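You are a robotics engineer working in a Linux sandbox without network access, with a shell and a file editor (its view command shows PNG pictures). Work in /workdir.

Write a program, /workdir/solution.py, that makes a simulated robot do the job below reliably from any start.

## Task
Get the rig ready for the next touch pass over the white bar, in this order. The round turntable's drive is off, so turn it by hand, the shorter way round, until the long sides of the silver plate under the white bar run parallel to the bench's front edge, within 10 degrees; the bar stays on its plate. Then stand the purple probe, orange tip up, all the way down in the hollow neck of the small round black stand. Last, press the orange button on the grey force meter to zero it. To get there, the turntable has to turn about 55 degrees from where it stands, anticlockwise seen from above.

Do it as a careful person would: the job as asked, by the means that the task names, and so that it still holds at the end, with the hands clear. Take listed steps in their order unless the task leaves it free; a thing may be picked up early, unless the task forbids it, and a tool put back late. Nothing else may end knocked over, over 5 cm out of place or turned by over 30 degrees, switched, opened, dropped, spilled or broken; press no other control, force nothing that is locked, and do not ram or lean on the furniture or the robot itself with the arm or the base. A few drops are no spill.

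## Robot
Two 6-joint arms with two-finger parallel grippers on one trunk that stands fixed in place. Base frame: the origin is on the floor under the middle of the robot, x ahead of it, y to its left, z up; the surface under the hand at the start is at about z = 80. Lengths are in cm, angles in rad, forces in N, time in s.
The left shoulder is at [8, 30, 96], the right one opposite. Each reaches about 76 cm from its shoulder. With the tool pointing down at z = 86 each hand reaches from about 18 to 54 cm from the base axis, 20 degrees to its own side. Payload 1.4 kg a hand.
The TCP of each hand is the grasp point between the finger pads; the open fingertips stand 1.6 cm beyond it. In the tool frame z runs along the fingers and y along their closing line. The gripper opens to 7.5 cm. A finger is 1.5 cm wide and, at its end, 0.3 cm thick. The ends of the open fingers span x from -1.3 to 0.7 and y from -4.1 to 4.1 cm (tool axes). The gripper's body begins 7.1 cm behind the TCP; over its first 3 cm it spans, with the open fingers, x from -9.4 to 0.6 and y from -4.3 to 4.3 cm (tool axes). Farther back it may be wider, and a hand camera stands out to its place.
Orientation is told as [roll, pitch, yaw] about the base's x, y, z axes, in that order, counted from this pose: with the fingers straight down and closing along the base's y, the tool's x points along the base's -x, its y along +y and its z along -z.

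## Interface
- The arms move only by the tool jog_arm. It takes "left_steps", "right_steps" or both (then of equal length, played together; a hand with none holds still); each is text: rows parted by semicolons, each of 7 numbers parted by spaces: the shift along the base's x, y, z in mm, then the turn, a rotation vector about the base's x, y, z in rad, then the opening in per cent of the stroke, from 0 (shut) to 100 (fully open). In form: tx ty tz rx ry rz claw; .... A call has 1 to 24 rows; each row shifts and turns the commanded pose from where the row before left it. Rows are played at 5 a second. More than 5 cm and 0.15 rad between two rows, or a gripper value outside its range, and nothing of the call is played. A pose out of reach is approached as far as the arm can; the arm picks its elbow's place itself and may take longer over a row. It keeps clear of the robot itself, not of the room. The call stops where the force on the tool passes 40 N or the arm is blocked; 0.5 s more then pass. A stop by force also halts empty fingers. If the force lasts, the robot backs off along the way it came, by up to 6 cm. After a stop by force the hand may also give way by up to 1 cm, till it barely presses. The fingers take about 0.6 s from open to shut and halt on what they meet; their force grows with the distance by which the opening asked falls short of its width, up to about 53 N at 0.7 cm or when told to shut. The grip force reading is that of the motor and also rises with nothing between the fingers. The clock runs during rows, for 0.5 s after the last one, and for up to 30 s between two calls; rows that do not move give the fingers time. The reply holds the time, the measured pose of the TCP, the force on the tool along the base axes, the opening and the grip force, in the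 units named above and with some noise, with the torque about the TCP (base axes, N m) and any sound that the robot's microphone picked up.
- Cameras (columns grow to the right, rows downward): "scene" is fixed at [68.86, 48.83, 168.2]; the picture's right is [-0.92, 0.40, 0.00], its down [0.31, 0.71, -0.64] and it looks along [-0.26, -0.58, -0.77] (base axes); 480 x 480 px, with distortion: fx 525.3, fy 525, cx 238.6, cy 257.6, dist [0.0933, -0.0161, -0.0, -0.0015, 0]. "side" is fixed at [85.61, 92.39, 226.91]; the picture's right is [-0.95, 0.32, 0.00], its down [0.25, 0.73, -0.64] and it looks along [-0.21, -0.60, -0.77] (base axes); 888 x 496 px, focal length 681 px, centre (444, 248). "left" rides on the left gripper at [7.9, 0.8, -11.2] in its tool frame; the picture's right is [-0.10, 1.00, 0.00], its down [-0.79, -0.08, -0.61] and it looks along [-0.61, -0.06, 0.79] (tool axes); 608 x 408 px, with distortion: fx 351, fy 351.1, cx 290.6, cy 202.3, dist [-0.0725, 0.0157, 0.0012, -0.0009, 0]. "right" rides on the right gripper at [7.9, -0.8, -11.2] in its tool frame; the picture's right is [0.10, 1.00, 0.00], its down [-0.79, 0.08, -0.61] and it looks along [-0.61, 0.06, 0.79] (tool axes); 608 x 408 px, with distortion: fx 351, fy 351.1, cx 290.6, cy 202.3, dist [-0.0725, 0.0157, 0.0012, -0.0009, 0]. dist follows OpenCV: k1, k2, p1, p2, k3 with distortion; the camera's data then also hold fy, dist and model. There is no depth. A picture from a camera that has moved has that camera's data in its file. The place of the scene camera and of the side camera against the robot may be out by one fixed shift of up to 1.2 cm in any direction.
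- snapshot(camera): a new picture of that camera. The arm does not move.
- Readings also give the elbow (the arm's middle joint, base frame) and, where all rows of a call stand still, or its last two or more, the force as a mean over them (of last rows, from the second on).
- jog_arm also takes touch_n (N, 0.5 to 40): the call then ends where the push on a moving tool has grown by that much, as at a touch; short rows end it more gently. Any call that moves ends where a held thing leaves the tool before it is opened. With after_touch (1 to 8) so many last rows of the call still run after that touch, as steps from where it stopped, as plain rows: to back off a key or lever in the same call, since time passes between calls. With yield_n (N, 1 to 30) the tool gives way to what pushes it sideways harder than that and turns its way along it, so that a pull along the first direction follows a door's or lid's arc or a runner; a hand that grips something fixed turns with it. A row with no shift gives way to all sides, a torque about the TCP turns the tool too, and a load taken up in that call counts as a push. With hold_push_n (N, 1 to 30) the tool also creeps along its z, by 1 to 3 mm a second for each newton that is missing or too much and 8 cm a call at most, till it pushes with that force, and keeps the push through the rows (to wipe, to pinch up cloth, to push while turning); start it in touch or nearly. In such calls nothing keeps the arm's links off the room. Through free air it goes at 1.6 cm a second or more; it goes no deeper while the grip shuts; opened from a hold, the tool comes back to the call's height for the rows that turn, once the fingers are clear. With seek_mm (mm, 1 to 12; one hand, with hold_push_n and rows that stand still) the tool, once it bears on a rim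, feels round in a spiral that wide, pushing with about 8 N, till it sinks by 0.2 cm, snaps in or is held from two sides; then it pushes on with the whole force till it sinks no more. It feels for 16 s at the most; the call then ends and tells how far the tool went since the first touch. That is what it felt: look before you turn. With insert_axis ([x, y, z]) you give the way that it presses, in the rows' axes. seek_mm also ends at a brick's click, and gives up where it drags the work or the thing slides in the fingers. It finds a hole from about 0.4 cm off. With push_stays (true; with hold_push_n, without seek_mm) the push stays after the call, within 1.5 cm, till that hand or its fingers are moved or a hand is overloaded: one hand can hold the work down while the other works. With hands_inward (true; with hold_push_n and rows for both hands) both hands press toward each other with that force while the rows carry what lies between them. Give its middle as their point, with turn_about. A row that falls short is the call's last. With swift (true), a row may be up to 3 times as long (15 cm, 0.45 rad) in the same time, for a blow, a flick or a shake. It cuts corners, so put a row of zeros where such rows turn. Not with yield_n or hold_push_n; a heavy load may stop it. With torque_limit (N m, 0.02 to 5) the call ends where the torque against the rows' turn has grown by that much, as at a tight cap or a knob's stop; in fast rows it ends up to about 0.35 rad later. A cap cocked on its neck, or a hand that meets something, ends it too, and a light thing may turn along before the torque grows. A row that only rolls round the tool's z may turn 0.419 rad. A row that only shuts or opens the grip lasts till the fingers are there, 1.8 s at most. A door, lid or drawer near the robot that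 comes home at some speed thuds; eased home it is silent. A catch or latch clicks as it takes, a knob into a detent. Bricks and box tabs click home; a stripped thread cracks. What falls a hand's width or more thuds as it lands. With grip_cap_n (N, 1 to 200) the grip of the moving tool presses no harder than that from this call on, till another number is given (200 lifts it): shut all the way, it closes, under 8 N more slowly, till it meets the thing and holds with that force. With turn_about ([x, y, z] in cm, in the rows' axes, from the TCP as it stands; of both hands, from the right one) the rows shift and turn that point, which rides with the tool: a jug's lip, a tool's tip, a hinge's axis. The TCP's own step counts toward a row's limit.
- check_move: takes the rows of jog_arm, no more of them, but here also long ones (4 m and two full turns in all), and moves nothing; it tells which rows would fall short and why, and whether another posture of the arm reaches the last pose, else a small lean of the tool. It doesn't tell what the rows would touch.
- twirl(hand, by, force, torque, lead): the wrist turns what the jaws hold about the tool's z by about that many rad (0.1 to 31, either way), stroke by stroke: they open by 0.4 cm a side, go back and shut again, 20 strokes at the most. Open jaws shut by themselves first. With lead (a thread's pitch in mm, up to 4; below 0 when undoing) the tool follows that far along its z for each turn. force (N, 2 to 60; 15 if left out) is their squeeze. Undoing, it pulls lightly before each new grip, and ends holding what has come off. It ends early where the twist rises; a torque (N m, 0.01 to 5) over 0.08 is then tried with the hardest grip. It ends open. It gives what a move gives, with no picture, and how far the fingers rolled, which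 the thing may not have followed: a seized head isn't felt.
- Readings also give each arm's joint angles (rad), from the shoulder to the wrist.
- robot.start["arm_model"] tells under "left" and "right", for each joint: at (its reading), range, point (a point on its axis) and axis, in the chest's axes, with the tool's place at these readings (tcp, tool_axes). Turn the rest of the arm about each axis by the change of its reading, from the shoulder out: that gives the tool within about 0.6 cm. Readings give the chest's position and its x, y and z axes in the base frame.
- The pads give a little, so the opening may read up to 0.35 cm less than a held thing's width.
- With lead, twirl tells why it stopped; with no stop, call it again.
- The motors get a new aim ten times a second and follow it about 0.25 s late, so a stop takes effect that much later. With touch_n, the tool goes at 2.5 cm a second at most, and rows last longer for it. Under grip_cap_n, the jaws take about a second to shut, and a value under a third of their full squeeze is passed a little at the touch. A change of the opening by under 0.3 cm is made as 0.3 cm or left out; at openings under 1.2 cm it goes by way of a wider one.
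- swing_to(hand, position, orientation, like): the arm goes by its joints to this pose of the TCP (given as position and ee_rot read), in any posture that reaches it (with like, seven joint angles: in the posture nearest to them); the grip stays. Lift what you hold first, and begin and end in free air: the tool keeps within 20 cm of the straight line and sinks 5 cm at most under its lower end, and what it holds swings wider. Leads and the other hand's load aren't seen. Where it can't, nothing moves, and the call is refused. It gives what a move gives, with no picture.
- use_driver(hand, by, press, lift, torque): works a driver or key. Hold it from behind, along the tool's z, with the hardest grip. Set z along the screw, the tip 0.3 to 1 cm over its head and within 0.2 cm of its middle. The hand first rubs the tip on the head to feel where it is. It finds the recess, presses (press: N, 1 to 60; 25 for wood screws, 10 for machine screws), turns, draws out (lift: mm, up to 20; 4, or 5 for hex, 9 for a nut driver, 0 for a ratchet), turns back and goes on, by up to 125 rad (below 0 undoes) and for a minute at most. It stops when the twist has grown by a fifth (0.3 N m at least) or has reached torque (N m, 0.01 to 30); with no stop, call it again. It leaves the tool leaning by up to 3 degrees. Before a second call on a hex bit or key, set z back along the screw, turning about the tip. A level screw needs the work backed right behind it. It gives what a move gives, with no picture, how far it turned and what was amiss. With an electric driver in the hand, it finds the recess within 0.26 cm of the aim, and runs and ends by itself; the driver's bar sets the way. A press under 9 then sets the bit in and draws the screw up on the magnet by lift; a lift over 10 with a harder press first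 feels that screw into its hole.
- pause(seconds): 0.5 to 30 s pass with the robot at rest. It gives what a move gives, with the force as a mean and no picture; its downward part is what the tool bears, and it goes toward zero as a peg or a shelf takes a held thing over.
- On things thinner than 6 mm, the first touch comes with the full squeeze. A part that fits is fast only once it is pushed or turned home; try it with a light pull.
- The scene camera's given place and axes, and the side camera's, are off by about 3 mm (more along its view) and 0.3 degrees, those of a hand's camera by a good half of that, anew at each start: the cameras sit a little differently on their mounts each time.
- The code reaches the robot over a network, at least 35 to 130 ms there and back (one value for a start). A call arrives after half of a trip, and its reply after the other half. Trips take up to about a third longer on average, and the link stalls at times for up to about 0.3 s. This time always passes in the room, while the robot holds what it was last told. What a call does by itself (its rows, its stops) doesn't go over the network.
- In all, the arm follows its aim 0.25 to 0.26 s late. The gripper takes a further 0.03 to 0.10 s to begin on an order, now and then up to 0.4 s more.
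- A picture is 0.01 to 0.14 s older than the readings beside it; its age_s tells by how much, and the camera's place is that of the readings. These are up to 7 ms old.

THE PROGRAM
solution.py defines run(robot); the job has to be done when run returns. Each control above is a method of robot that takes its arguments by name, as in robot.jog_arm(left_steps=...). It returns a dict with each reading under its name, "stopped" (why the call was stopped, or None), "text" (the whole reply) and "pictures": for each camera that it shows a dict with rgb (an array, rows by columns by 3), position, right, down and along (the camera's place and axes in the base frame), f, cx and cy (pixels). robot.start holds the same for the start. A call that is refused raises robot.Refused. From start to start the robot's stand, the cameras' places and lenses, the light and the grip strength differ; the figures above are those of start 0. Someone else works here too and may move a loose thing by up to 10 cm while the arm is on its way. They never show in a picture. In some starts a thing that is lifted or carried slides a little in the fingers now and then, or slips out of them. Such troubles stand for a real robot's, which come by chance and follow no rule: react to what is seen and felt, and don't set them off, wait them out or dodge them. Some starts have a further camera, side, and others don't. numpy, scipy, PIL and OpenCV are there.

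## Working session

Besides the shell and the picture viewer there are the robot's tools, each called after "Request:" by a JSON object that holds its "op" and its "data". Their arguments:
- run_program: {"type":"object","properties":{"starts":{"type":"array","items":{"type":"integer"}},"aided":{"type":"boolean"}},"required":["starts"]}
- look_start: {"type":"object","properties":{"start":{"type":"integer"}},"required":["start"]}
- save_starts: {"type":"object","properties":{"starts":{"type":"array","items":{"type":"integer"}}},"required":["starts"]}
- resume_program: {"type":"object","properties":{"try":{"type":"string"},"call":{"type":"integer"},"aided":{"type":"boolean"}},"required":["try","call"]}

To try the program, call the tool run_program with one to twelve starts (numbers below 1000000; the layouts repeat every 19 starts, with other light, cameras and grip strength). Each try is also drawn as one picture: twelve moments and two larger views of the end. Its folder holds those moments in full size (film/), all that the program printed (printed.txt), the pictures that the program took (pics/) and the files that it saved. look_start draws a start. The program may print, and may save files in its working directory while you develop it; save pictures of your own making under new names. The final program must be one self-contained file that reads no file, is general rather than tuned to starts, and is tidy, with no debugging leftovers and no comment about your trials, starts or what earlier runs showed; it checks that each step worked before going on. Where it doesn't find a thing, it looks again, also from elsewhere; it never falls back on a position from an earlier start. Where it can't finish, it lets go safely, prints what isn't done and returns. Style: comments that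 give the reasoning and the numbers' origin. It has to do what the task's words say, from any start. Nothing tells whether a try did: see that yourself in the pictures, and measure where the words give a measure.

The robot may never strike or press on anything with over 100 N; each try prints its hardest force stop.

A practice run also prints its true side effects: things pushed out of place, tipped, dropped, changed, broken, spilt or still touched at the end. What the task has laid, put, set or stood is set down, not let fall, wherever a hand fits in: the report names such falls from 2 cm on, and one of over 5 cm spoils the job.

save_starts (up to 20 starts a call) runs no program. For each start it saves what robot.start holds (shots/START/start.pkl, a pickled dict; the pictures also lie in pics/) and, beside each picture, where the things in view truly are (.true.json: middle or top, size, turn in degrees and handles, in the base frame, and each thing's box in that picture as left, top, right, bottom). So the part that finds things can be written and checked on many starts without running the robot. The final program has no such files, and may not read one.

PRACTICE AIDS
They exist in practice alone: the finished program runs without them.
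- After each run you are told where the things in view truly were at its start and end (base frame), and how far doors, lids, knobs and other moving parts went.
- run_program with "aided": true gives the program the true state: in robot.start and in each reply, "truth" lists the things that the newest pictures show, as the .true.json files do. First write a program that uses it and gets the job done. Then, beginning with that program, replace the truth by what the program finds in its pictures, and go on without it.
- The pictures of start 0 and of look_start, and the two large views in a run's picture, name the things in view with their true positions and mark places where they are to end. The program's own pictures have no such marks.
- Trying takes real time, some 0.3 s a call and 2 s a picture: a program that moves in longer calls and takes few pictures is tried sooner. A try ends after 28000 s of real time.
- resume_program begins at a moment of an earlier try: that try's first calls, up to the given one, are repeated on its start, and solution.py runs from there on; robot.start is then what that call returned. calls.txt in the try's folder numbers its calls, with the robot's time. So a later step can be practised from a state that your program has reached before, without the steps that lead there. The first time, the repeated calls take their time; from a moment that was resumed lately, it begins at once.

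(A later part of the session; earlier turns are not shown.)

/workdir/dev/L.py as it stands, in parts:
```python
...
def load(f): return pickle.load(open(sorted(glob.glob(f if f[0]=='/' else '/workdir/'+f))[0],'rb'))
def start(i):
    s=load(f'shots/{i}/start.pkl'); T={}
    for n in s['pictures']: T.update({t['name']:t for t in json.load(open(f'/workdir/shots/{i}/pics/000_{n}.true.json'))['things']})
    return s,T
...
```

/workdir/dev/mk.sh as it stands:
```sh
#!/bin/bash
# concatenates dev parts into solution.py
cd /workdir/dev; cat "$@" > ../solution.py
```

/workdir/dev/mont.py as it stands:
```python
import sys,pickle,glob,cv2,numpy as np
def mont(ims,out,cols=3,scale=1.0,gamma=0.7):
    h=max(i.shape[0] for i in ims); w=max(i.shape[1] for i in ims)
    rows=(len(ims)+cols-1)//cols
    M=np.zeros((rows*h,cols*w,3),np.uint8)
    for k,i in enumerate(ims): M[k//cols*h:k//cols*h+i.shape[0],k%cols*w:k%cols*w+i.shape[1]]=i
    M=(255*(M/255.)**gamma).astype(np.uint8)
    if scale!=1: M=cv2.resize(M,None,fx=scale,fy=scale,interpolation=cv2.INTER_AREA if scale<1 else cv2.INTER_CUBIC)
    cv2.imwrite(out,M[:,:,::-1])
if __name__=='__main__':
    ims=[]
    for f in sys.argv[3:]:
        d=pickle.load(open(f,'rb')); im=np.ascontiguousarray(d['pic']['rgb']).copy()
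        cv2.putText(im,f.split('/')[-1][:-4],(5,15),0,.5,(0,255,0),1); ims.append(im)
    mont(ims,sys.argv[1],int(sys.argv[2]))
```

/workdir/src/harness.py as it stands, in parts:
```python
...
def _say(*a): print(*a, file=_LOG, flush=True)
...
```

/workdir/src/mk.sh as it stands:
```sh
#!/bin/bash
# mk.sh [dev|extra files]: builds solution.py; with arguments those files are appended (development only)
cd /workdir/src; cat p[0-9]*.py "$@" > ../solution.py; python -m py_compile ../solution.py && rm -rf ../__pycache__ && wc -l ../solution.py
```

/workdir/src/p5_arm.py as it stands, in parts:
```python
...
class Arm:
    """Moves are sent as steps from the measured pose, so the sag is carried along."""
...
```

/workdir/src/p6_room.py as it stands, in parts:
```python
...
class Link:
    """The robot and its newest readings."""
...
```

```bash
cd /workdir; cat runs/013_start3/log.txt | cut -c1-190; echo; cut -c1-190 runs/013_start2/log.txt
```

```text
    find_table 000_scene: [75.44  4.96 91.51] z[-0.  0.  1.] x35.2 [62/74 46/68 38/74] 4.0s
    find_front_edge 000_scene: 1.5707963267948966 [] 0.2s
  1 t5 r park.swing             n6  d[ -5.61 -13.02   9.6 ] -> [34.28, -43.19, 98.0] F[3.7, -1.5, 0.5] w7.51 ang 35.0 butt [45.  15.  80.8] tilt 90 dir 180
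  2 t7 l travel.swing           n10 d[ 20.78 -19.35  15.05] -> [60.19, 10.68, 103.88] F[4.0, -1.3, 2.6] w7.51 ang 35.0 stand [45.0, -5.0]
  3 t9 l drag_disc.grip         n4  d[0. 0. 0.] -> [60.21, 10.64, 103.83] F[-7.6, 1.7, -3.1] w0.00 ang 35.0 stand [45.0, -5.0]
    find_table_near 004_left: [75.26  4.51 89.96] z[0.03 0.01 1.  ] x34.6 [59/69 12/66 11/67] 0.3s
  5 t11 l travel.swing           n4  d[ 8.39 -0.11 -5.44] -> [68.62, 10.4, 99.1] F[-3.1, 0.4, 1.5] w0.00 ang 35.0
  6 t12 l drag_disc.settle       n3  d[-0.02  0.13 -4.71] -> [68.8, 10.3, 94.43] F[0.7, -0.6, 3.1] w0.00 ang 35.0 stand [45.0, -5.0]
  7 t13 l drag_disc.lower        n1  d[-0.2   0.23 -0.7 ] -> [68.43, 10.48, 93.13] F[1.3, -0.7, 1.2] w0.00 ang 35.0 stand [45.0, -5.0]
  8 t13 l drag_disc.lower        n1  d[ 0.17  0.05 -0.7 ] -> [68.65, 10.52, 92.89] F[-2.0, -0.2, 1.2] w0.00 ang 35.0 stand [45.0, -5.0]
  9 t14 l drag_disc.lower        n1  d[-0.05  0.01 -0.7 ] -> [68.71, 10.5, 92.34] F[0.8, -1.8, 0.8] w0.00 ang 35.0 stand [45.0, -5.0]
 10 t15 l drag_disc.lower        n1  d[-0.11  0.03 -0.7 ] -> [68.71, 10.54, 91.81] F[2.1, -1.3, 2.6] w0.00 ang 34.9 stand [45.0, -5.0]
 11 t16 l drag_disc.lower        n1  d[-0.11 -0.01 -0.7 ] -> [68.85, 10.55, 91.73] F[1.2, -0.5, 3.2] w0.00 ang 34.0 stand [45.0, -5.0]
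 12 t16 l drag_disc.lower        n1  d[-0.25 -0.02 -0.7 ] -> [69.08, 10.49, 91.67] F[3.7, -1.1, 3.0] w0.00 ang 32.6 stand [45.0, -5.0]
 13 t17 l drag_disc.lower        n1  d[-0.48  0.04 -0.7 ] -> [69.08, 10.43, 91.63] F[6.5, -2.0, 3.3] w0.00 ang 32.5 stand [45.0, -5.0]
 14 t18 l drag_disc.lower        n1  d[-0.48  0.1  -0.7 ] -> [69.07, 10.44, 91.56] F[4.6, -1.9, 2.5] w0.00 ang 32.5 stand [45.0, -5.0]
 15 t20 l turn_table.drag_disc   n10 d[-2.73 -6.57  0.13] -> [66.48, 4.87, 91.7] F[-7.8, 5.9, 2.8] w0.00 ang 64.5 stand [45.0, -5.0]
    find_table_again 016_scene: [75.48  4.93 91.41] z[-0.  0.  1.] x64.6 [70/76 31/75 26/72] 0.4s
 17 t22 l turn_table.drag_disc   n5  d[ 1.69 -0.2   4.05] -> [66.34, 4.54, 92.37] F[-9.3, 4.3, -1.1] w0.00 ang 65.0 stand [45.0, -5.0]
 18 t24 l turn_table.drag_disc   n4  d[-2.81  1.06  6.  ] -> [63.8, 5.32, 97.4] F[12.1, -4.1, 2.0] w0.00 ang 65.0 stand [45.0, -5.0]
    find_table_again 019_scene: [75.5   4.9  91.36] z[-0.  0.  1.] x65.1 [69/76 31/74 30/75] 0.4s
 20 t26 l travel.swing           n3  d[-3.35  5.01  6.01] -> [60.18, 9.92, 103.3] F[4.8, -3.0, -0.1] w0.00 ang 65.0 stand [45.0, -5.0]
 21 t27 l drag_disc.grip         n4  d[0. 0. 0.] -> [60.0, 9.98, 103.79] F[-1.6, 0.8, -2.2] w0.00 ang 65.0 stand [45.0, -5.0]
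    find_table_near 022_left: [75.24  4.92 90.  ] z[0.03 0.02 1.  ] x64.0 [59/70 18/64 12/69] 0.4s
 23 t29 l travel.swing           n3  d[ 7.43 -0.75 -5.18] -> [67.39, 9.07, 99.84] F[6.8, -3.7, 4.2] w0.00 ang 65.0
 24 t30 l drag_disc.settle       n3  d[ 0.04  0.16 -5.23] -> [67.5, 9.42, 93.95] F[7.8, -3.5, 2.1] w0.00 ang 65.0 stand [45.0, -5.0]
 25 t31 l drag_disc.settle       n1  d[-0.07 -0.19  0.66] -> [67.31, 9.38, 93.79] F[-5.2, 1.3, -2.3] w0.00 ang 65.0 stand [45.0, -5.0]
 26 t32 l drag_disc.lower        n1  d[ 0.12 -0.15 -0.7 ] -> [67.41, 9.36, 93.88] F[1.6, -0.7, 0.9] w0.00 ang 65.0 stand [45.0, -5.0]
 27 t32 l drag_disc.lower        n1  d[ 0.02 -0.13 -0.7 ] -> [67.66, 9.11, 93.96] F[0.9, 0.3, 2.5] w0.00 ang 65.0 stand [45.0, -5.0]
 28 t33 l drag_disc.lower        n1  d[-0.23  0.12 -0.7 ] -> [67.29, 9.18, 92.55] F[9.0, -1.9, 1.1] w0.00 ang 65.0 stand [45.0, -5.0]
 29 t34 l drag_disc.lower        n1  d[ 0.14  0.05 -0.7 ] -> [67.47, 9.25, 92.37] F[0.8, -0.6, 2.2] w0.00 ang 65.0 stand [45.0, -5.0]
 30 t34 l drag_disc.lower        n1  d[-0.04 -0.02 -0.7 ] -> [67.46, 9.13, 91.93] F[5.3, -1.2, 2.4] w0.00 ang 65.0 stand [45.0, -5.0]
 31 t35 l drag_disc.lower        n1  d[-0.03  0.1  -0.7 ] -> [67.73, 9.27, 91.87] F[1.8, -1.0, 6.9] w0.00 ang 64.8 stand [45.0, -5.0]
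 32 t36 l drag_disc.lower        n1  d[-0.3  -0.04 -0.7 ] -> [67.85, 9.04, 91.83] F[3.9, -1.1, 4.6] w0.00 ang 64.7 stand [45.0, -5.0]
 33 t37 l drag_disc.lower        n1  d[-0.42  0.19 -0.7 ] -> [68.03, 9.06, 91.76] F[9.1, -1.9, 4.6] w0.00 ang 64.6 stand [45.0, -5.0]
 34 t38 l drag_disc.lower        n1  d[-0.6   0.17 -0.7 ] -> [67.98, 9.04, 91.7] F[6.8, -2.5, 3.1] w0.00 ang 64.6 stand [45.0, -5.0]
 35 t38 l drag_disc.lower        n1  d[-0.55  0.19 -0.7 ] -> [67.96, 9.09, 91.62] F[8.6, -4.0, 2.8] w0.00 ang 64.6 stand [45.0, -5.0]
 36 t39 l drag_disc.lower        n1  d[-0.53  0.14 -0.7 ] -> [67.72, 9.09, 91.55] F[7.3, -1.8, 2.4] w0.00 ang 64.7 stand [45.0, -5.0]
 37 t43 l park.swing             n16 d[-33.72  33.91   6.45] -> [31.67, 43.93, 92.98] F[5.6, 2.3, 2.5] w0.00 ang 61.6 butt [45.  15.  80.8] tilt 90 dir 180

    find_table 000_scene: [79.94  4.   90.83] z[-0.  0.  1.] x35.2 [53/57 38/55 29/64] 4.4s
    find_front_edge 000_scene: 1.5707963267948966 [] 1.0s
  1 t5 r park.swing             n6  d[ -5.71 -12.71   9.55] -> [34.19, -43.06, 97.82] F[4.0, -1.3, 1.0] w7.49 ang 35.0 butt [50.  15.  80.8] tilt 90 dir 180
  2 t8 l travel.swing           n11 d[ 24.03 -20.64  12.21] -> [63.69, 10.12, 101.38] F[-9.0, 3.6, -3.2] w7.49 ang 35.0 stand [50.0, -5.0]
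  3 t10 l drag_disc.grip         n4  d[0. 0. 0.] -> [63.97, 9.97, 101.42] F[-1.5, 1.2, -0.9] w0.00 ang 35.0 butt [50.  15.  80.8] tilt 90 dir 180 stand [50.0, -5.0]
    find_table_near 004_left: [80.15  5.95 86.2 ] z[ 0.11 -0.09  0.99] x33.5 [54/64 20/66 16/66] 0.3s
  5 t12 l travel.swing           n4  d[ 9.3   2.05 -5.92] -> [73.23, 11.54, 96.27] F[7.1, -2.3, 1.7] w0.00 ang 35.0 stand [50.0, -5.0]
  6 t13 l drag_disc.settle       n3  d[ 0.04  0.48 -4.77] -> [73.34, 12.0, 91.8] F[-2.0, -1.5, 2.4] w0.00 ang 35.0 stand [50.0, -5.0]
  7 t14 l drag_disc.lower        n1  d[-0.07  0.02 -0.7 ] -> [73.32, 12.02, 91.18] F[-3.7, 0.6, 1.5] w0.00 ang 35.0 stand [50.0, -5.0]
  8 t15 l drag_disc.lower        n1  d[-0.05  0.   -0.7 ] -> [73.3, 12.06, 90.45] F[1.4, -1.9, 2.5] w0.00 ang 35.0 stand [50.0, -5.0]
  9 t16 l drag_disc.lower        n1  d[-0.03 -0.04 -0.7 ] -> [73.37, 12.04, 89.65] F[-0.1, -0.5, 1.5] w0.00 ang 35.0 stand [50.0, -5.0]
 10 t16 l drag_disc.lower        n1  d[-0.1  -0.02 -0.7 ] -> [73.3, 12.06, 88.96] F[-6.7, 1.0, 1.8] w0.00 ang 35.0 stand [50.0, -5.0]
 11 t17 l drag_disc.lower        n1  d[-0.03 -0.04 -0.7 ] -> [73.31, 12.01, 88.47] F[1.6, -0.6, 2.6] w0.00 ang 35.0 stand [50.0, -5.0]
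 12 t18 l drag_disc.lower        n1  d[-0.04  0.01 -0.7 ] -> [73.44, 11.93, 88.36] F[-1.4, 0.2, 3.9] w0.00 ang 34.8 stand [50.0, -5.0]
 13 t19 l drag_disc.lower        n1  d[-0.17  0.09 -0.7 ] -> [73.51, 11.92, 88.3] F[-0.3, -0.8, 3.5] w0.00 ang 34.6 stand [50.0, -5.0]
 14 t20 l drag_disc.lower        n1  d[-0.24  0.1  -0.7 ] -> [73.48, 11.92, 88.23] F[1.3, -0.5, 3.6] w0.00 ang 34.6 stand [50.0, -5.0]
 15 t20 l drag_disc.lower        n1  d[-0.21  0.1  -0.7 ] -> [73.57, 11.98, 88.14] F[-2.6, 0.6, 5.2] w0.00 ang 34.5 stand [50.0, -5.0]
 16 t23 l turn_table.drag_disc   n10 d[-2.54 -6.74  0.12] -> [71.51, 5.99, 88.36] F[-14.4, 6.7, 4.5] w0.00 ang 63.4 stand [50.0, -5.0]
    find_table_again 017_scene: [79.96  3.97 90.77] z[-0.  0.  1.] x63.4 [52/61 26/65 22/66] 0.2s
 18 t25 l turn_table.drag_disc   n5  d[ 0.94 -0.34  3.97] -> [71.5, 5.74, 88.73] F[-1.9, 1.6, -0.9] w0.00 ang 65.1 butt [50.  15.  80.8] tilt 90 dir 180 stand [50.0, -5.0]
 19 t26 l turn_table.drag_disc   n4  d[-2.82  1.03  6.  ] -> [68.52, 6.58, 94.21] F[7.8, -2.4, -0.7] w0.00 ang 65.1 butt [50.  15.  80.8] tilt 90 dir 180 stand [50.0, -5.0]
    find_table_again 020_scene: [79.95  3.95 90.75] z[-0.  0.  1.] x64.9 [53/61 23/66 8/63] 0.2s
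 21 t28 l travel.swing           n4  d[-4.43  2.96  7.17] -> [63.66, 9.01, 100.67] F[9.9, -4.2, 3.7] w0.00 ang 65.1 stand [50.0, -5.0]
 22 t30 l drag_disc.grip         n4  d[0. 0. 0.] -> [63.76, 8.97, 101.23] F[8.6, -3.9, 4.0] w0.00 ang 65.1 butt [50.  15.  80.8] tilt 90 dir 180 stand [50.0, -5.0]
    find_table_near 023_left: [80.33  6.26 86.39] z[ 0.1  -0.1   0.99] x63.1 [53/65 30/57 21/65] 0.3s
 24 t32 l travel.swing           n4  d[ 8.54  1.7  -5.5 ] -> [71.83, 10.89, 96.71] F[-2.7, 0.6, 1.6] w0.00 ang 65.1 stand [50.0, -5.0]
 25 t33 l drag_disc.settle       n3  d[ 0.47 -0.22 -4.98] -> [72.72, 10.61, 92.12] F[-4.1, -0.2, 1.0] w0.00 ang 65.1 stand [50.0, -5.0]
 26 t34 l drag_disc.lower        n1  d[-0.42  0.06 -0.7 ] -> [72.4, 10.71, 91.28] F[-0.2, 0.6, 2.5] w0.00 ang 65.1 stand [50.0, -5.0]
 27 t34 l drag_disc.lower        n1  d[-0.1  -0.04 -0.7 ] -> [72.26, 10.7, 90.94] F[0.0, -0.7, 2.0] w0.00 ang 65.1 stand [50.0, -5.0]
 28 t35 l drag_disc.lower        n1  d[ 0.04 -0.03 -0.7 ] -> [72.31, 10.7, 90.09] F[-1.6, 1.2, 1.9] w0.00 ang 65.1 stand [50.0, -5.0]
 29 t36 l drag_disc.lower        n1  d[-0.01 -0.03 -0.7 ] -> [72.32, 10.66, 89.44] F[0.6, -0.4, 2.4] w0.00 ang 65.1 stand [50.0, -5.0]
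 30 t37 l drag_disc.lower        n1  d[-0.02  0.01 -0.7 ] -> [72.3, 10.72, 88.76] F[-1.0, 0.1, 2.3] w0.00 ang 65.1 stand [50.0, -5.0]
 31 t38 l drag_disc.lower        n1  d[-0.   -0.05 -0.7 ] -> [72.45, 10.47, 88.71] F[5.1, -2.0, 1.5] w0.00 ang 64.9 stand [50.0, -5.0]
 32 t38 l drag_disc.lower        n1  d[-0.15  0.2  -0.7 ] -> [72.58, 10.68, 88.68] F[5.3, -2.9, 2.7] w0.00 ang 64.9 stand [50.0, -5.0]
 33 t39 l drag_disc.lower        n1  d[-0.28 -0.01 -0.7 ] -> [72.58, 10.63, 88.55] F[0.8, -0.8, 3.1] w0.00 ang 64.9 stand [50.0, -5.0]
 34 t40 l drag_disc.lower        n1  d[-0.28  0.04 -0.7 ] -> [72.6, 10.61, 88.44] F[0.0, -0.6, 4.2] w0.00 ang 64.9 stand [50.0, -5.0]
 35 t41 l drag_disc.lower        n1  d[-0.3   0.06 -0.7 ] -> [72.51, 10.56, 88.38] F[-0.8, 0.5, 5.0] w0.00 ang 64.9 stand [50.0, -5.0]
 36 t42 l drag_disc.lower        n1  d[-0.21  0.11 -0.7 ] -> [72.73, 10.53, 88.58] F[1.4, -0.2, -0.6] w0.00 ang 64.9 stand [50.0, -5.0] STOP stopped in row 1 (left hand): the arm was blocked
 37 t44 l turn_table.drag_disc   n5  d[-1.47 -3.03  0.18] -> [71.78, 8.41, 88.79] F[1.7, 0.2, -1.4] w0.00 ang 70.7 stand [50.0, -5.0]
    find_table_again 038_scene: [79.96  3.93 90.72] z[-0.  0.  1.] x70.6 [56/62 25/67 10/53] 0.2s
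 39 t46 l turn_table.drag_disc   n4  d[-0.52 -2.57  0.02] -> [70.63, 5.19, 89.08] F[-10.9, 4.5, -0.1] w0.00 ang 75.4 butt [50.  15.  80.8] tilt 90 dir 180 stand [50.0, -5.0]
    find_table_again 040_scene: [79.95  4.   90.8 ] z[-0.  0.  1.] x75.4 [50/62 25/62 23/58] 0.3s
 41 t47 l turn_table.drag_disc   n3  d[ 1.31 -1.84 -0.02] -> [72.12, 3.36, 89.34] F[6.6, -1.7, 1.1] w0.00 ang 75.4 stand [50.0, -5.0]
    find_table_again 042_scene: [79.95  4.   90.8 ] z[-0.  0.  1.] x75.4 [51/62 23/57 23/57] 0.3s
 43 t49 l turn_table.drag_disc   n3  d[ 0.93 -1.79 -0.01] -> [72.83, 1.71, 88.01] F[0.1, 0.8, 1.5] w0.00 ang 75.4 stand [50.0, -5.0]
    find_table_again 044_scene: [79.96  3.99 90.78] z[-0.  0.  1.] x75.3 [52/62 22/58 20/57] 0.2s
 45 t51 l turn_table.drag_disc   n5  d[ 1.24 -0.39  4.62] -> [71.94, 2.16, 84.24] F[5.9, -3.3, -3.1] w0.00 ang 75.4 stand [50.0, -5.0] STOP stopped in row 3 (left hand): the arm was blocked;
 46 t53 l turn_table.drag_disc   n4  d[-2.82  1.02  6.  ] -> [70.09, 2.95, 94.82] F[-14.8, 6.1, -0.6] w0.00 ang 75.4 stand [50.0, -5.0] STOP stopped in row 4 (left hand): the arm was blocked
    find_table_again 047_scene: [79.94  4.03 90.84] z[-0.  0.  1.] x75.5 [48/62 22/57 22/57] 0.2s
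 48 t55 l travel.swing           n4  d[-6.01  6.65  6.64] -> [64.13, 9.43, 98.99] F[-4.8, 0.4, -1.2] w0.00 ang 75.4 butt [50.  15.  80.8] tilt 90 dir 180 stand [50.0, -5.0]
 49 t56 l drag_disc.grip         n4  d[0. 0. 0.] -> [64.14, 9.43, 99.04] F[3.1, -2.7, 1.1] w0.00 ang 75.4 butt [50.  15.  80.8] tilt 90 dir 180 stand [50.0, -5.0]
    find_table_near 050_left: [80.38  6.05 86.43] z[ 0.07 -0.09  0.99] x74.9 [54/79 23/62 20/79] 0.3s
 51 t58 l travel.swing           n3  d[ 7.85  0.34 -3.51] -> [71.56, 9.85, 96.84] F[-13.6, 3.5, -1.3] w0.00 ang 75.4 stand [50.0, -5.0]
 52 t59 l drag_disc.settle       n3  d[ 0.43 -0.08 -5.31] -> [72.11, 9.68, 91.93] F[-7.4, 3.2, 0.7] w0.00 ang 75.4 stand [50.0, -5.0]
 53 t60 l drag_disc.lower        n1  d[-0.12  0.09 -0.7 ] -> [72.06, 9.74, 91.32] F[-2.6, 0.4, 1.9] w0.00 ang 75.4 stand [50.0, -5.0]
 54 t61 l drag_disc.lower        n1  d[-0.07  0.03 -0.7 ] -> [72.11, 9.82, 90.61] F[1.4, -1.2, 2.8] w0.00 ang 75.4 stand [50.0, -5.0]
 55 t62 l drag_disc.lower        n1  d[-0.12 -0.05 -0.7 ] -> [72.02, 9.82, 89.94] F[-1.4, -0.2, 1.9] w0.00 ang 75.4 stand [50.0, -5.0]
 56 t62 l drag_disc.lower        n1  d[-0.03 -0.05 -0.7 ] -> [71.97, 9.79, 89.31] F[4.4, -0.4, 1.2] w0.00 ang 75.4 stand [50.0, -5.0]
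 57 t63 l drag_disc.lower        n1  d[ 0.02 -0.02 -0.7 ] -> [72.03, 9.74, 88.77] F[-0.3, 0.0, 1.9] w0.00 ang 75.3 stand [50.0, -5.0]
 58 t64 l drag_disc.lower        n1  d[-0.04  0.03 -0.7 ] -> [72.2, 9.67, 88.68] F[-0.7, 0.2, 2.5] w0.00 ang 75.3 stand [50.0, -5.0]
 59 t65 l drag_disc.lower        n1  d[-0.21  0.1  -0.7 ] -> [72.27, 9.75, 88.63] F[2.9, -0.6, 2.9] w0.00 ang 75.2 stand [50.0, -5.0]
 60 t66 l drag_disc.lower        n1  d[-0.28  0.02 -0.7 ] -> [72.23, 9.68, 88.51] F[1.7, -0.2, 3.5] w0.00 ang 75.2 stand [50.0, -5.0]
 61 t66 l drag_disc.lower        n1  d[-0.24  0.09 -0.7 ] -> [72.31, 9.72, 88.4] F[-2.6, 1.3, 5.1] w0.00 ang 75.2 stand [50.0, -5.0]
 62 t67 l drag_disc.lower        n1  d[-0.32  0.05 -0.7 ] -> [72.26, 9.62, 88.33] F[1.4, -0.4, 5.5] w0.00 ang 75.2 stand [50.0, -5.0]
 63 t68 l drag_disc.lower        n1  d[-0.27  0.15 -0.7 ] -> [72.45, 9.63, 88.59] F[2.0, -0.5, -0.8] w0.00 ang 75.2 stand [50.0, -5.0] STOP stopped in row 1 (left hand): the arm was blocked 
 64 t73 l park.swing             n17 d[-38.45  33.37   9.41] -> [34.17, 42.95, 97.68] F[5.3, 1.2, 2.1] w0.00 ang 74.9 butt [50.  15.  80.8] tilt 90 dir 180
```

View /workdir/runs/013_start2/film.png

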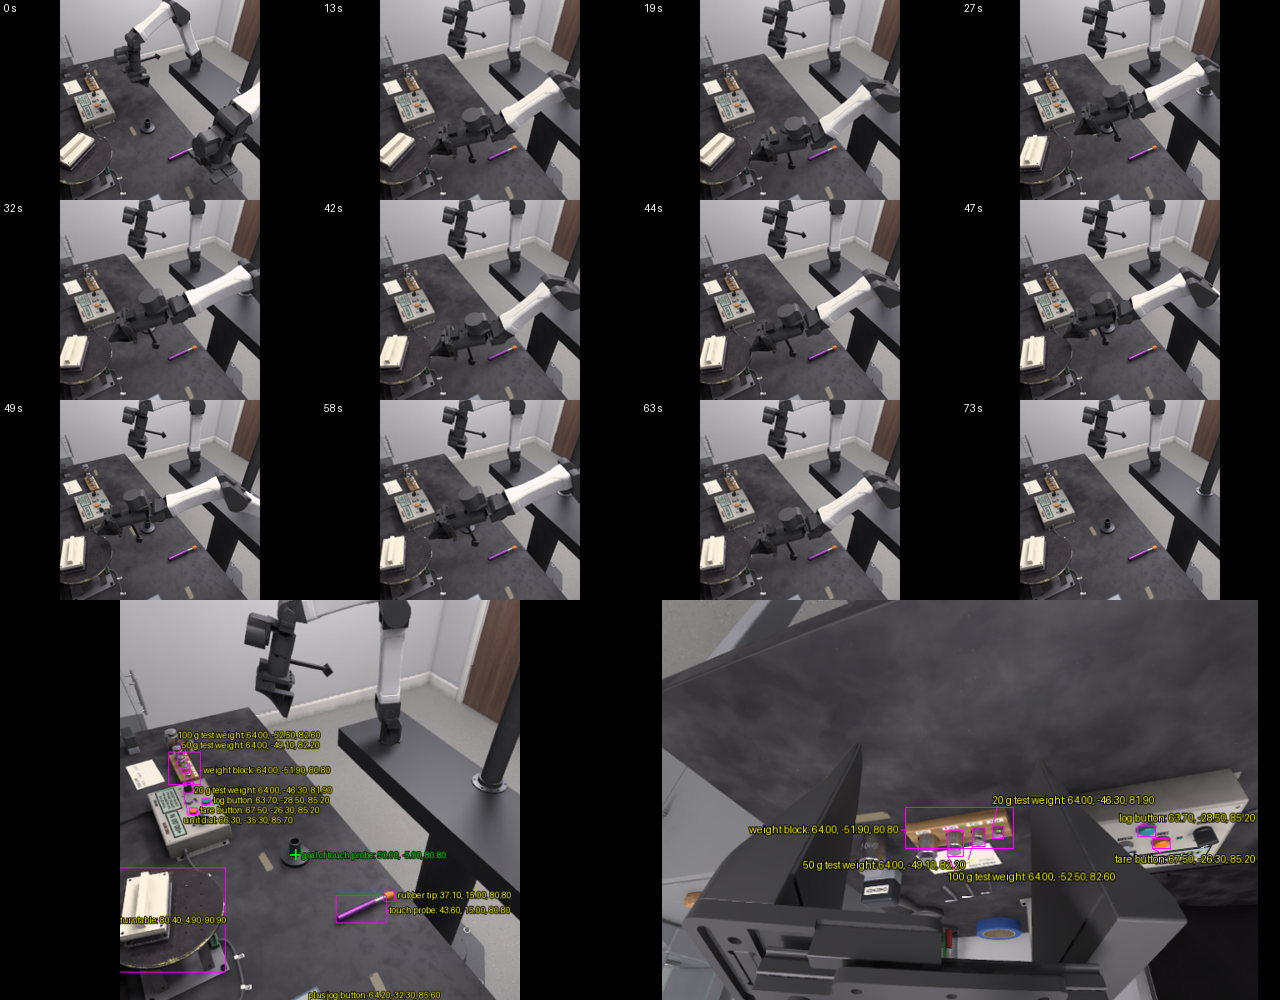

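```bash
cd /workdir; ls runs/013_start2 runs/013_start2/film | head -80; sed -n 30,50p runs/013_start2/calls.txt | cut -c1-250; grep -h STOP runs/013_start2/log.txt | sed 's/.*STOP//'
```

```text
runs/013_start2:
calls.txt
film
film.png
fits.pkl
log.txt
pics
printed.txt
s000_scene.pkl
s004_left.pkl
s017_scene.pkl
s020_scene.pkl
s023_left.pkl
s038_scene.pkl
s040_scene.pkl
s042_scene.pkl
s044_scene.pkl
s047_scene.pkl
s050_left.pkl
solution.py

runs/013_start2/film:
00_0s.png
01_13s.png
02_19s.png
03_27s.png
04_32s.png
05_42s.png
06_44s.png
07_47s.png
08_49s.png
09_58s.png
10_63s.png
11_73s.png
30 36.9 s jog_arm
31 37.6 s jog_arm
32 38.4 s jog_arm
33 39.2 s jog_arm
34 40.0 s jog_arm
35 40.9 s jog_arm
36 42.2 s jog_arm
37 43.8 s jog_arm
38 43.9 s snapshot
39 45.5 s jog_arm
40 45.7 s snapshot
41 47.2 s jog_arm
42 47.3 s snapshot
43 48.8 s jog_arm
44 48.9 s snapshot
45 50.7 s jog_arm
46 52.6 s jog_arm
47 52.7 s snapshot
48 54.9 s jog_arm
49 56.3 s jog_arm
50 56.4 s snapshot
 stopped in row 1 (left hand): the arm was blocked (hand on something outside); the commanded pose is now the measured one
 stopped in row 3 (left hand): the arm was blocked; the commanded pose is now the measured one
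 stopped in row 4 (left hand): the arm was blocked; the commanded pose is now the measured one
 stopped in row 1 (left hand): the arm was blocked (hand on something outside); the commanded pose is now the measured one
```

```bash
cd /workdir; python -c "
import json
for t in json.load(open('shots/0/pics/000_side.true.json'))['things']:
    if any(k in t['name'] for k in ('turn','plate','bar','frame','motor','cell')): print(t)
print([t['name'] for t in json.load(open('shots/0/pics/000_side.true.json'))['things']])
"; cd dev; python - <<'E'
from L import *
ims=[]
for r in ('013_start2','013_start3','013_start1','012_start0'):
    for f in sorted(glob.glob('/workdir/runs/%s/s*_left.pkl'%r))[:1]:
        ims.append(load(f)['pic']['rgb'])
mont(ims,'/workdir/v/a.png',2,gamma=.6)
E
```

```text
{'name': 'turntable', 'centre': [80.2, -0.3, 90.9], 'handles': [[74.3, 8.2, 90.7]], 'moves': 'turns', 'axis': [0.0, 0.0, 1.0], 'pivot': [80.0, 0.0, 91.0], 'now': 35.0, 'shut_open': [0.0, 90.0], 'box': [296, 285, 384, 359]}
['turntable', 'touch probe', 'probe stand well', 'tare button', 'rubber tip', 'probe stand', 'minus jog button', 'log button', 'plus jog button', 'sweep button', 'home button', 'meter switch', 'go button', 'clear button', 'unit dial', 'stop knob']
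```

View /workdir/v/a.png

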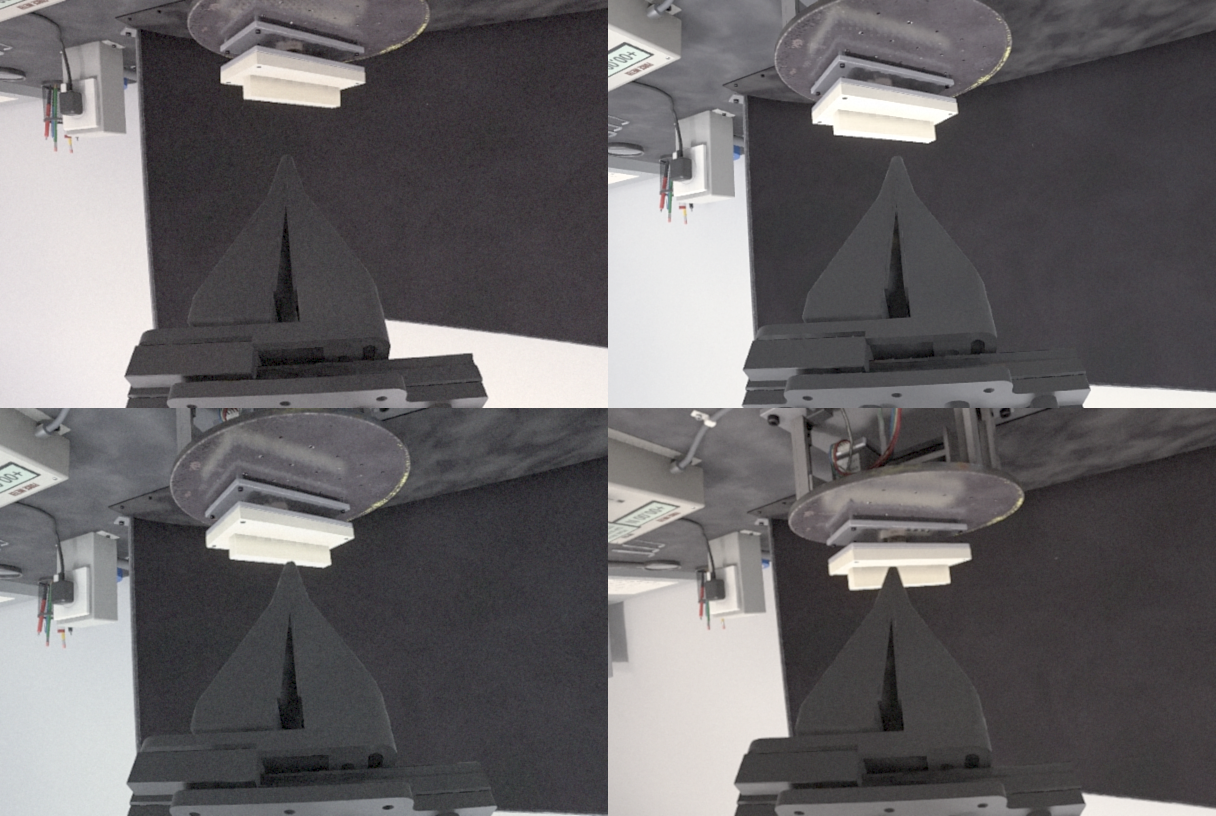

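```bash
cd /workdir; ls runs/004_start0/pics/*.png runs/007_start0/pics/*.png | sed 's/.*runs.//' | tr '\n' ' '; cd dev; python - <<'E'
from L import *
from PIL import Image
ims=[]
for f in sorted(glob.glob('/workdir/runs/004_start0/pics/*_left.png'))+sorted(glob.glob('/workdir/runs/004_start0/pics/*_right.png')):
    a=np.array(Image.open(f).convert('RGB'))[::-1,::-1].copy()
    cv2.putText(a,f.split('/')[-1],(3,15),0,.6,(0,255,255),1); ims.append(cv2.resize(a,(400,268)))
mont(ims,'/workdir/v/a.png',4,gamma=.6)
E
```

```text
004_start0/pics/000_left.png 004_start0/pics/000_right.png 004_start0/pics/000_scene.png 004_start0/pics/000_side.png 004_start0/pics/009_left.png 004_start0/pics/016_left.png 004_start0/pics/023_left.png 004_start0/pics/030_left.png 004_start0/pics/037_left.png 004_start0/pics/042_left.png 004_start0/pics/046_left.png 004_start0/pics/050_left.png 004_start0/pics/056_left.png 004_start0/pics/059_left.png 004_start0/pics/063_left.png 004_start0/pics/067_right.png 004_start0/pics/071_right.png 004_start0/pics/076_right.png 004_start0/pics/083_right.png 004_start0/pics/085_right.png 004_start0/pics/086_scene.png 007_start0/pics/000_left.png 007_start0/pics/000_right.png 007_start0/pics/000_scene.png 007_start0/pics/000_side.png 007_start0/pics/008_left.png 007_start0/pics/017_scene.png 007_start0/pics/018_left.png 007_start0/pics/026_left.png 007_start0/pics/028_scene.png 007_start0/pics/050_right.png 
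```

View /workdir/v/a.png

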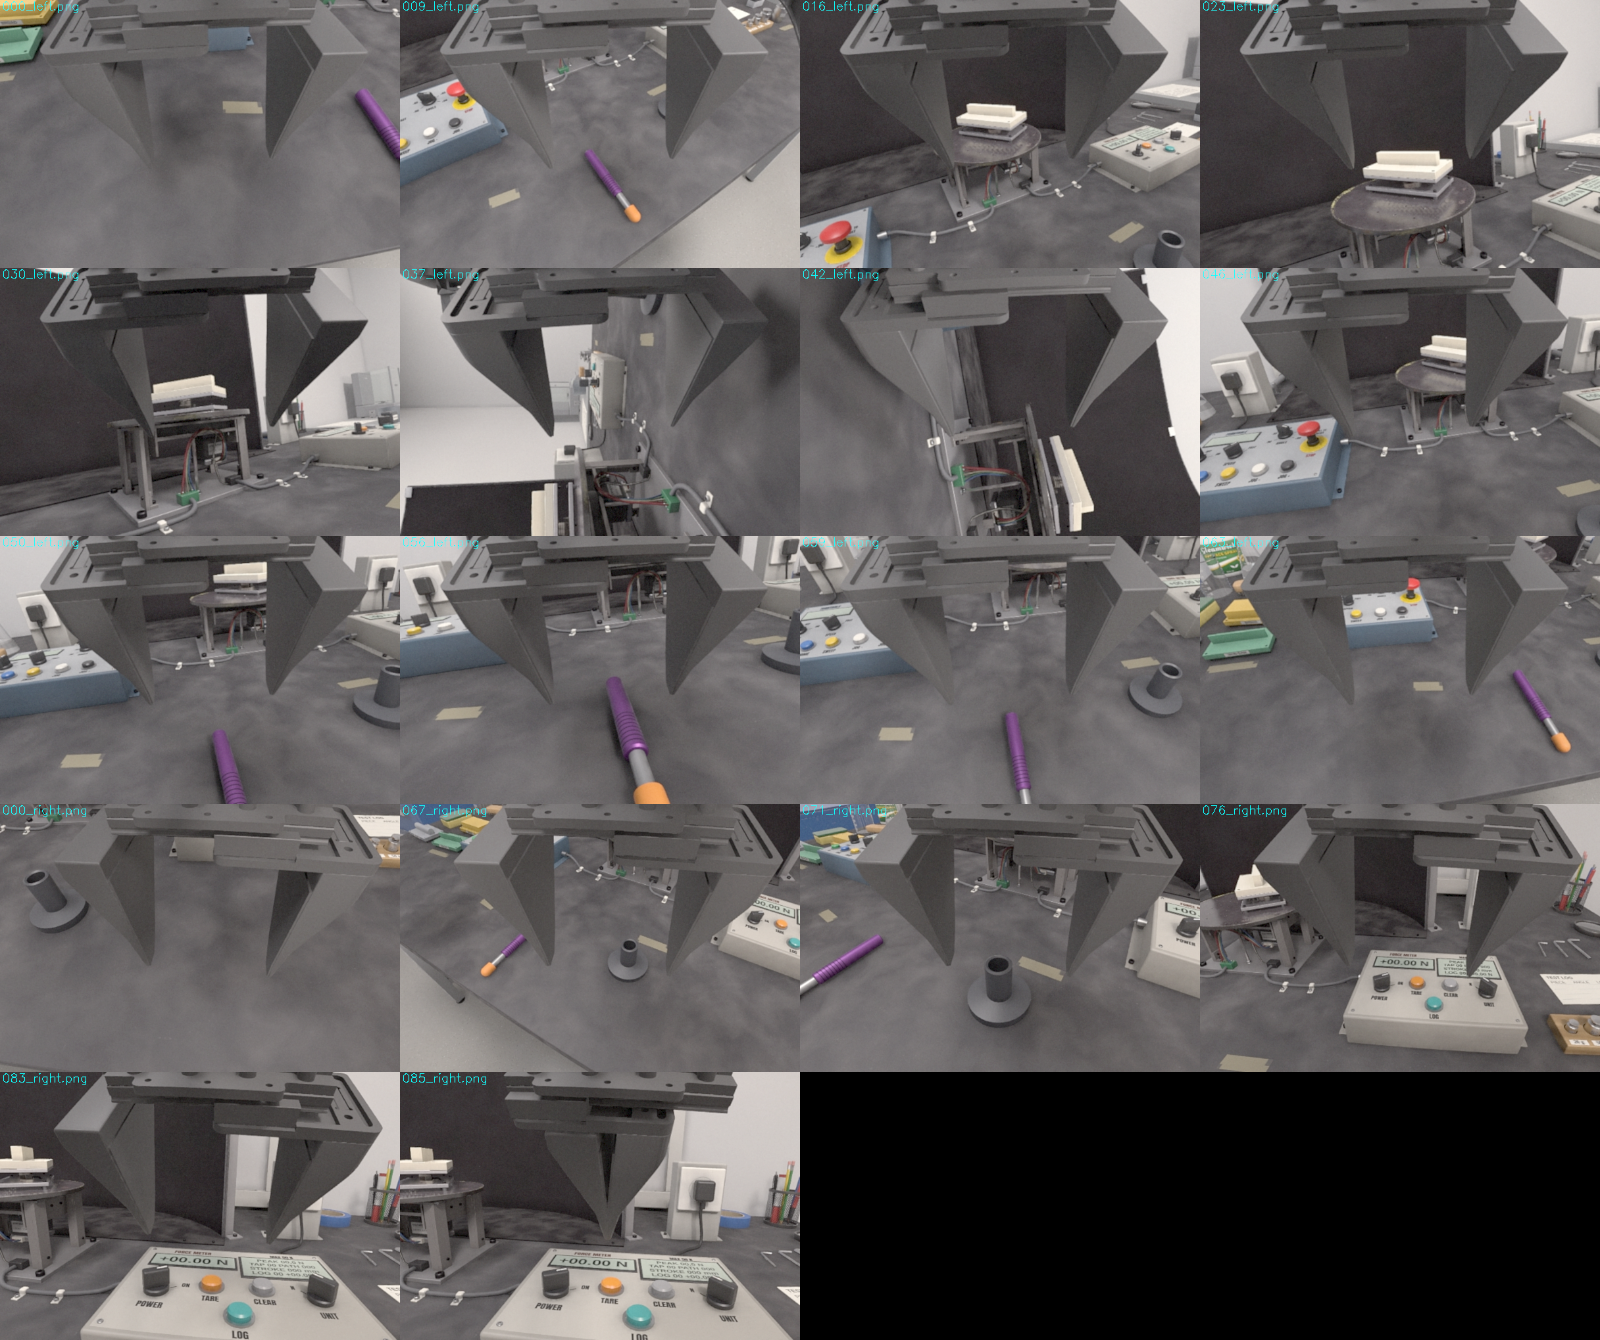

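```bash
cd /workdir/dev; python - <<'E'
from L import *
from PIL import Image
ims=[]
def im(n): return np.array(Image.open('/workdir/runs/004_start0/pics/%s.png'%n).convert('RGB'))[::-1,::-1].copy()
ims.append(cv2.resize(im('030_left')[150:370,140:440],None,fx=2.6,fy=2.6,interpolation=cv2.INTER_CUBIC))
ims.append(cv2.resize(np.rot90(im('042_left'),-1)[:,::-1][::-1,::-1][170:390,0:300].copy(),None,fx=2.6,fy=2.6,interpolation=cv2.INTER_CUBIC))
ims.append(cv2.resize(im('023_left')[188:408,160:460],None,fx=2.6,fy=2.6,interpolation=cv2.INTER_CUBIC))
ims.append(cv2.resize(im('083_right')[100:320,0:300],None,fx=2.6,fy=2.6,interpolation=cv2.INTER_CUBIC))
mont(ims,'/workdir/v/a.png',2,gamma=.6)
E
```

```text
(no output)
```

View /workdir/v/a.png

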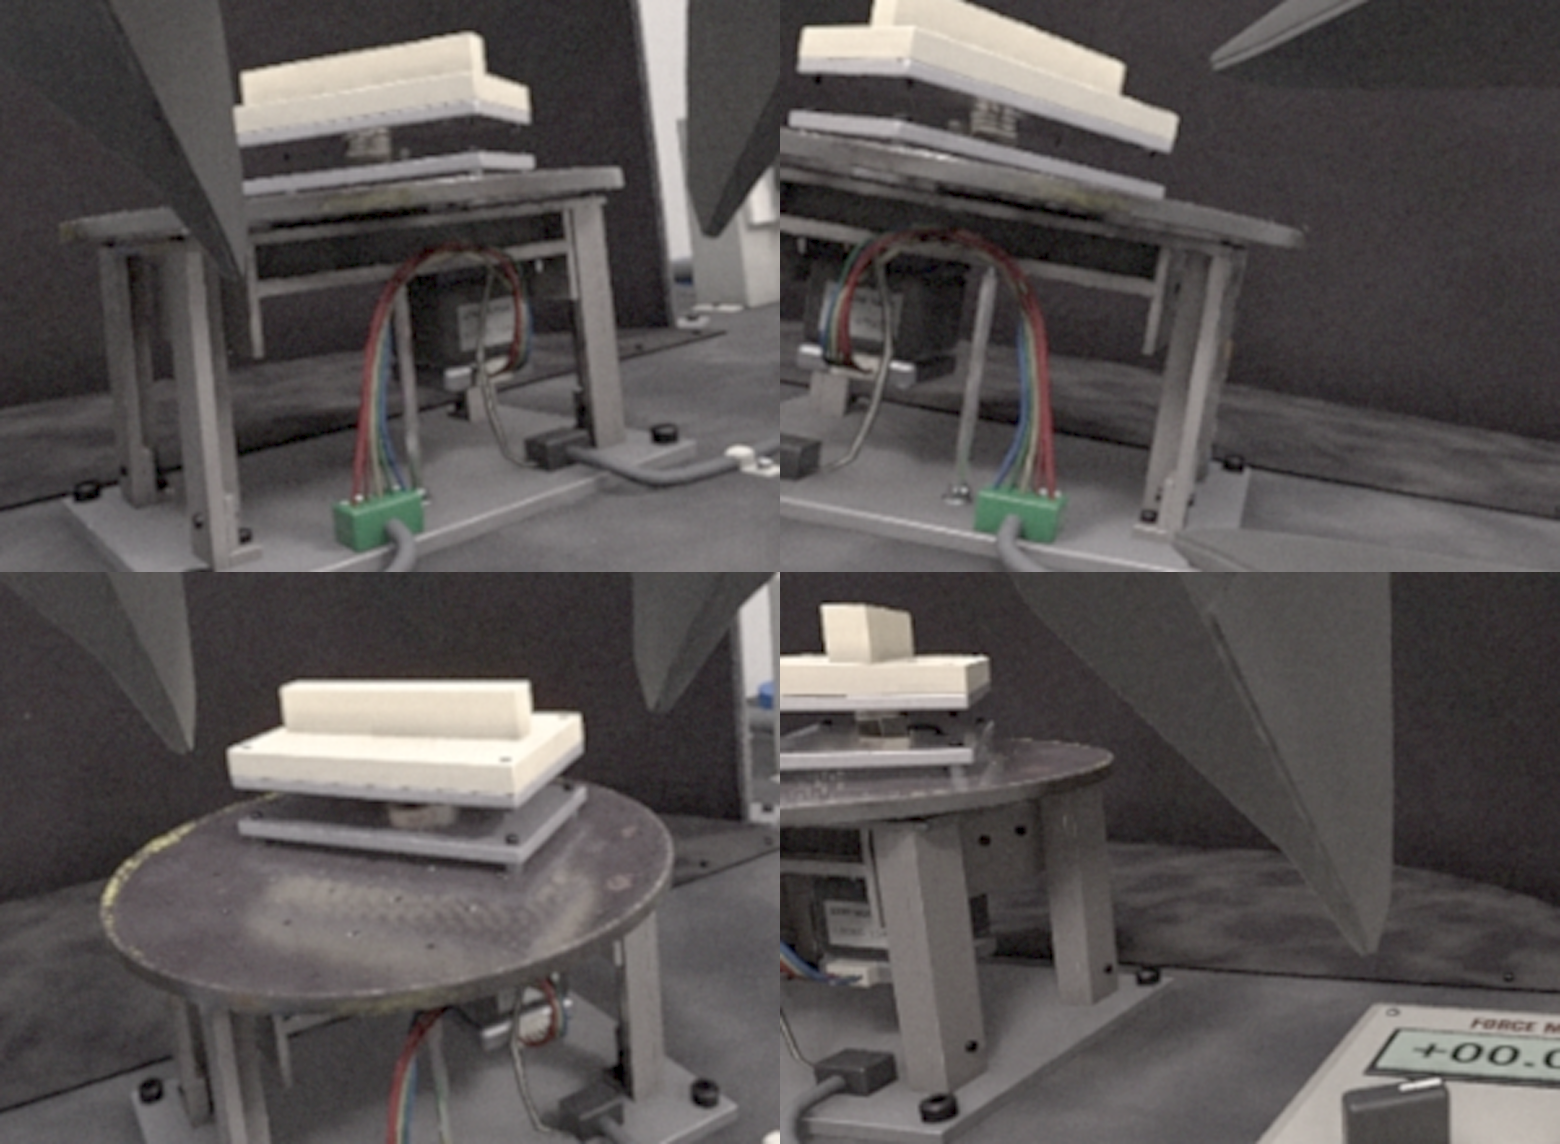

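```bash
cd /workdir
mkdir -p src/x; cat > src/x/e1.py <<'E'

def run(robot):
    robot.start.setdefault('pictures', {})
    link = Link(robot); arm = Arm(link, 'left'); arm.claw = 0
    def trace(n):
        for _ in range(n):
            r = robot.snapshot(camera='left'); p = r['pictures']['left']
            _say('   snap', r.get('t'), np.array(p['position']), np.array(p['along']))
    def jog(d, n):
        link.jog('left', ['%f %f %f 0 0 0 0' % tuple(10 * np.array(d) / n)] * n); _say('     ', np.array(link.reading['left_joint angles']), np.array(link.reading['left_ee_rot']))
    _say(robot.start['text'])
    trace(4)
    jog([1.24, -.39, 4.62], 5)
    trace(16)
    for _ in range(4): jog([0, 0, 0], 1)
    jog([-2.8, 1, 6], 4)
    trace(16)
E
src/mk.sh harness.py x/e1.py
```

```text
1285 ../solution.py
```

Request:
{"op": "resume_program", "data": {"try": "013_start2", "call": 43, "aided": true}}

```text
start 2: the program ran to its end; ended at 60 s after 42 calls; force stops 0; side effects: none; picture: runs/014_start2/film.png
truly, at the start (base frame, cm): turntable middle [80.2, 4.7, 90.9], turned to 35.0 degrees (shut 0.0, open 90.0); touch probe middle [43.6, 15.0, 80.8], turned -90.0 degrees; probe stand well top [50.0, -5.0, 80.8], turned -90.0 degrees; tare button middle [67.5, -26.3, 85.2], slid to -0.0 (shut 0.0, open 0.4); rubber tip middle [37.1, 15.0, 80.8], turned -90.0 degrees; log button middle [63.7, -28.5, 85.2], slid to -0.0 (shut 0.0, open 0.4); plus jog button middle [64.2, 32.3, 85.6], slid to -0.0 (shut 0.0, open 0.4); minus jog button middle [64.2, 36.3, 85.6], slid to -0.0 (shut 0.0, open 0.4); sweep button middle [64.2, 40.7, 85.6], slid to -0.0 (shut 0.0, open 0.4); unit dial middle [66.3, -35.3, 85.7], turned to -40.0 degrees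 (shut -40.0, open 40.0); clear button middle [67.5, -30.7, 85.2], slid to -0.0 (shut 0.0, open 0.4); meter switch middle [66.3, -21.7, 85.7], turned to 60.0 degrees (shut 0.0, open 60.0); probe stand middle [50.0, -5.0, 82.7], turned -90.0 degrees; home button middle [64.2, 44.7, 85.6], slid to -0.0 (shut 0.0, open 0.4); stop knob middle [69.3, 29.9, 87.9], slid to 0.0 (shut 0.0, open 0.8); 20 g test weight middle [64.0, -46.3, 81.9], turned -90.0 degrees
truly, at the end (base frame, cm): turntable middle [80.4, 4.9, 90.9], turned to 75.4 degrees (shut 0.0, open 90.0); touch probe middle [43.6, 15.0, 80.8], turned -90.0 degrees; probe stand well top [50.0, -5.0, 80.8], turned -90.0 degrees; tare button middle [67.5, -26.3, 85.2], slid to -0.0 (shut 0.0, open 0.4); probe stand middle [50.0, -5.0, 82.7], turned -90.0 degrees; force plate middle [82.1, 4.5, 93.7], slid to -0.0 (shut 0.0, open 0.0); white bar middle [82.1, 4.5, 95.0], turned -105.0 degrees; rubber tip middle [37.1, 15.0, 80.8], turned -90.0 degrees; stop knob middle [69.3, 29.9, 87.9], slid to 0.0 (shut 0.0, open 0.8); plus jog button middle [64.2, 32.3, 85.6], slid to -0.0 (shut 0.0, open 0.4); meter switch middle [66.3, -21.7, 85.7], turned to 60.0 degrees (shut 0.0, open 60.0); minus jog button middle [64.2, 36.3, 85.6], slid to -0.0 (shut 0.0, open 0.4); angle dial middle [73.1, 35.7, 86.1], turned to 120.0 degrees (shut -120.0, open 120.0); 20 g test weight middle [64.0, -46.3, 81.9], turned -90.0 degrees; 50 g test weight middle [64.0, -49.1, 82.2], turned -90.0 degrees; log button middle [63.7, -28.5, 85.2], slid to -0.0 (shut 0.0, open 0.4)
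truly, parts that move: turntable turns from 0 (shut) to 90 (open) degrees: 35 at the start, 34.5 to 75.4 on the way, 75.4 at the end; tare button slides from 0 (shut) to 4 (open) mm: -0 at the start, -0 to -0 on the way, -0 at the end; log button slides from 0 (shut) to 4 (open) mm: -0 at the start, -0 to -0 on the way, -0 at the end; plus jog button slides from 0 (shut) to 4 (open) mm: -0 at the start, -0 to -0 on the way, -0 at the end; minus jog button slides from 0 (shut) to 4 (open) mm: -0 at the start, -0 to -0 on the way, -0 at the end; sweep button slides from 0 (shut) to 4 (open) mm: -0 at the start, -0 to -0 on the way, -0 at the end; unit dial turns from -40 (shut) to 40 (open) degrees: -40 at the start, -40 to -40 on the way, -40 at the end; clear button slides from 0 (shut) to 4 (open) mm: -0 at the start, -0 to -0 on the way, -0 at the end
```

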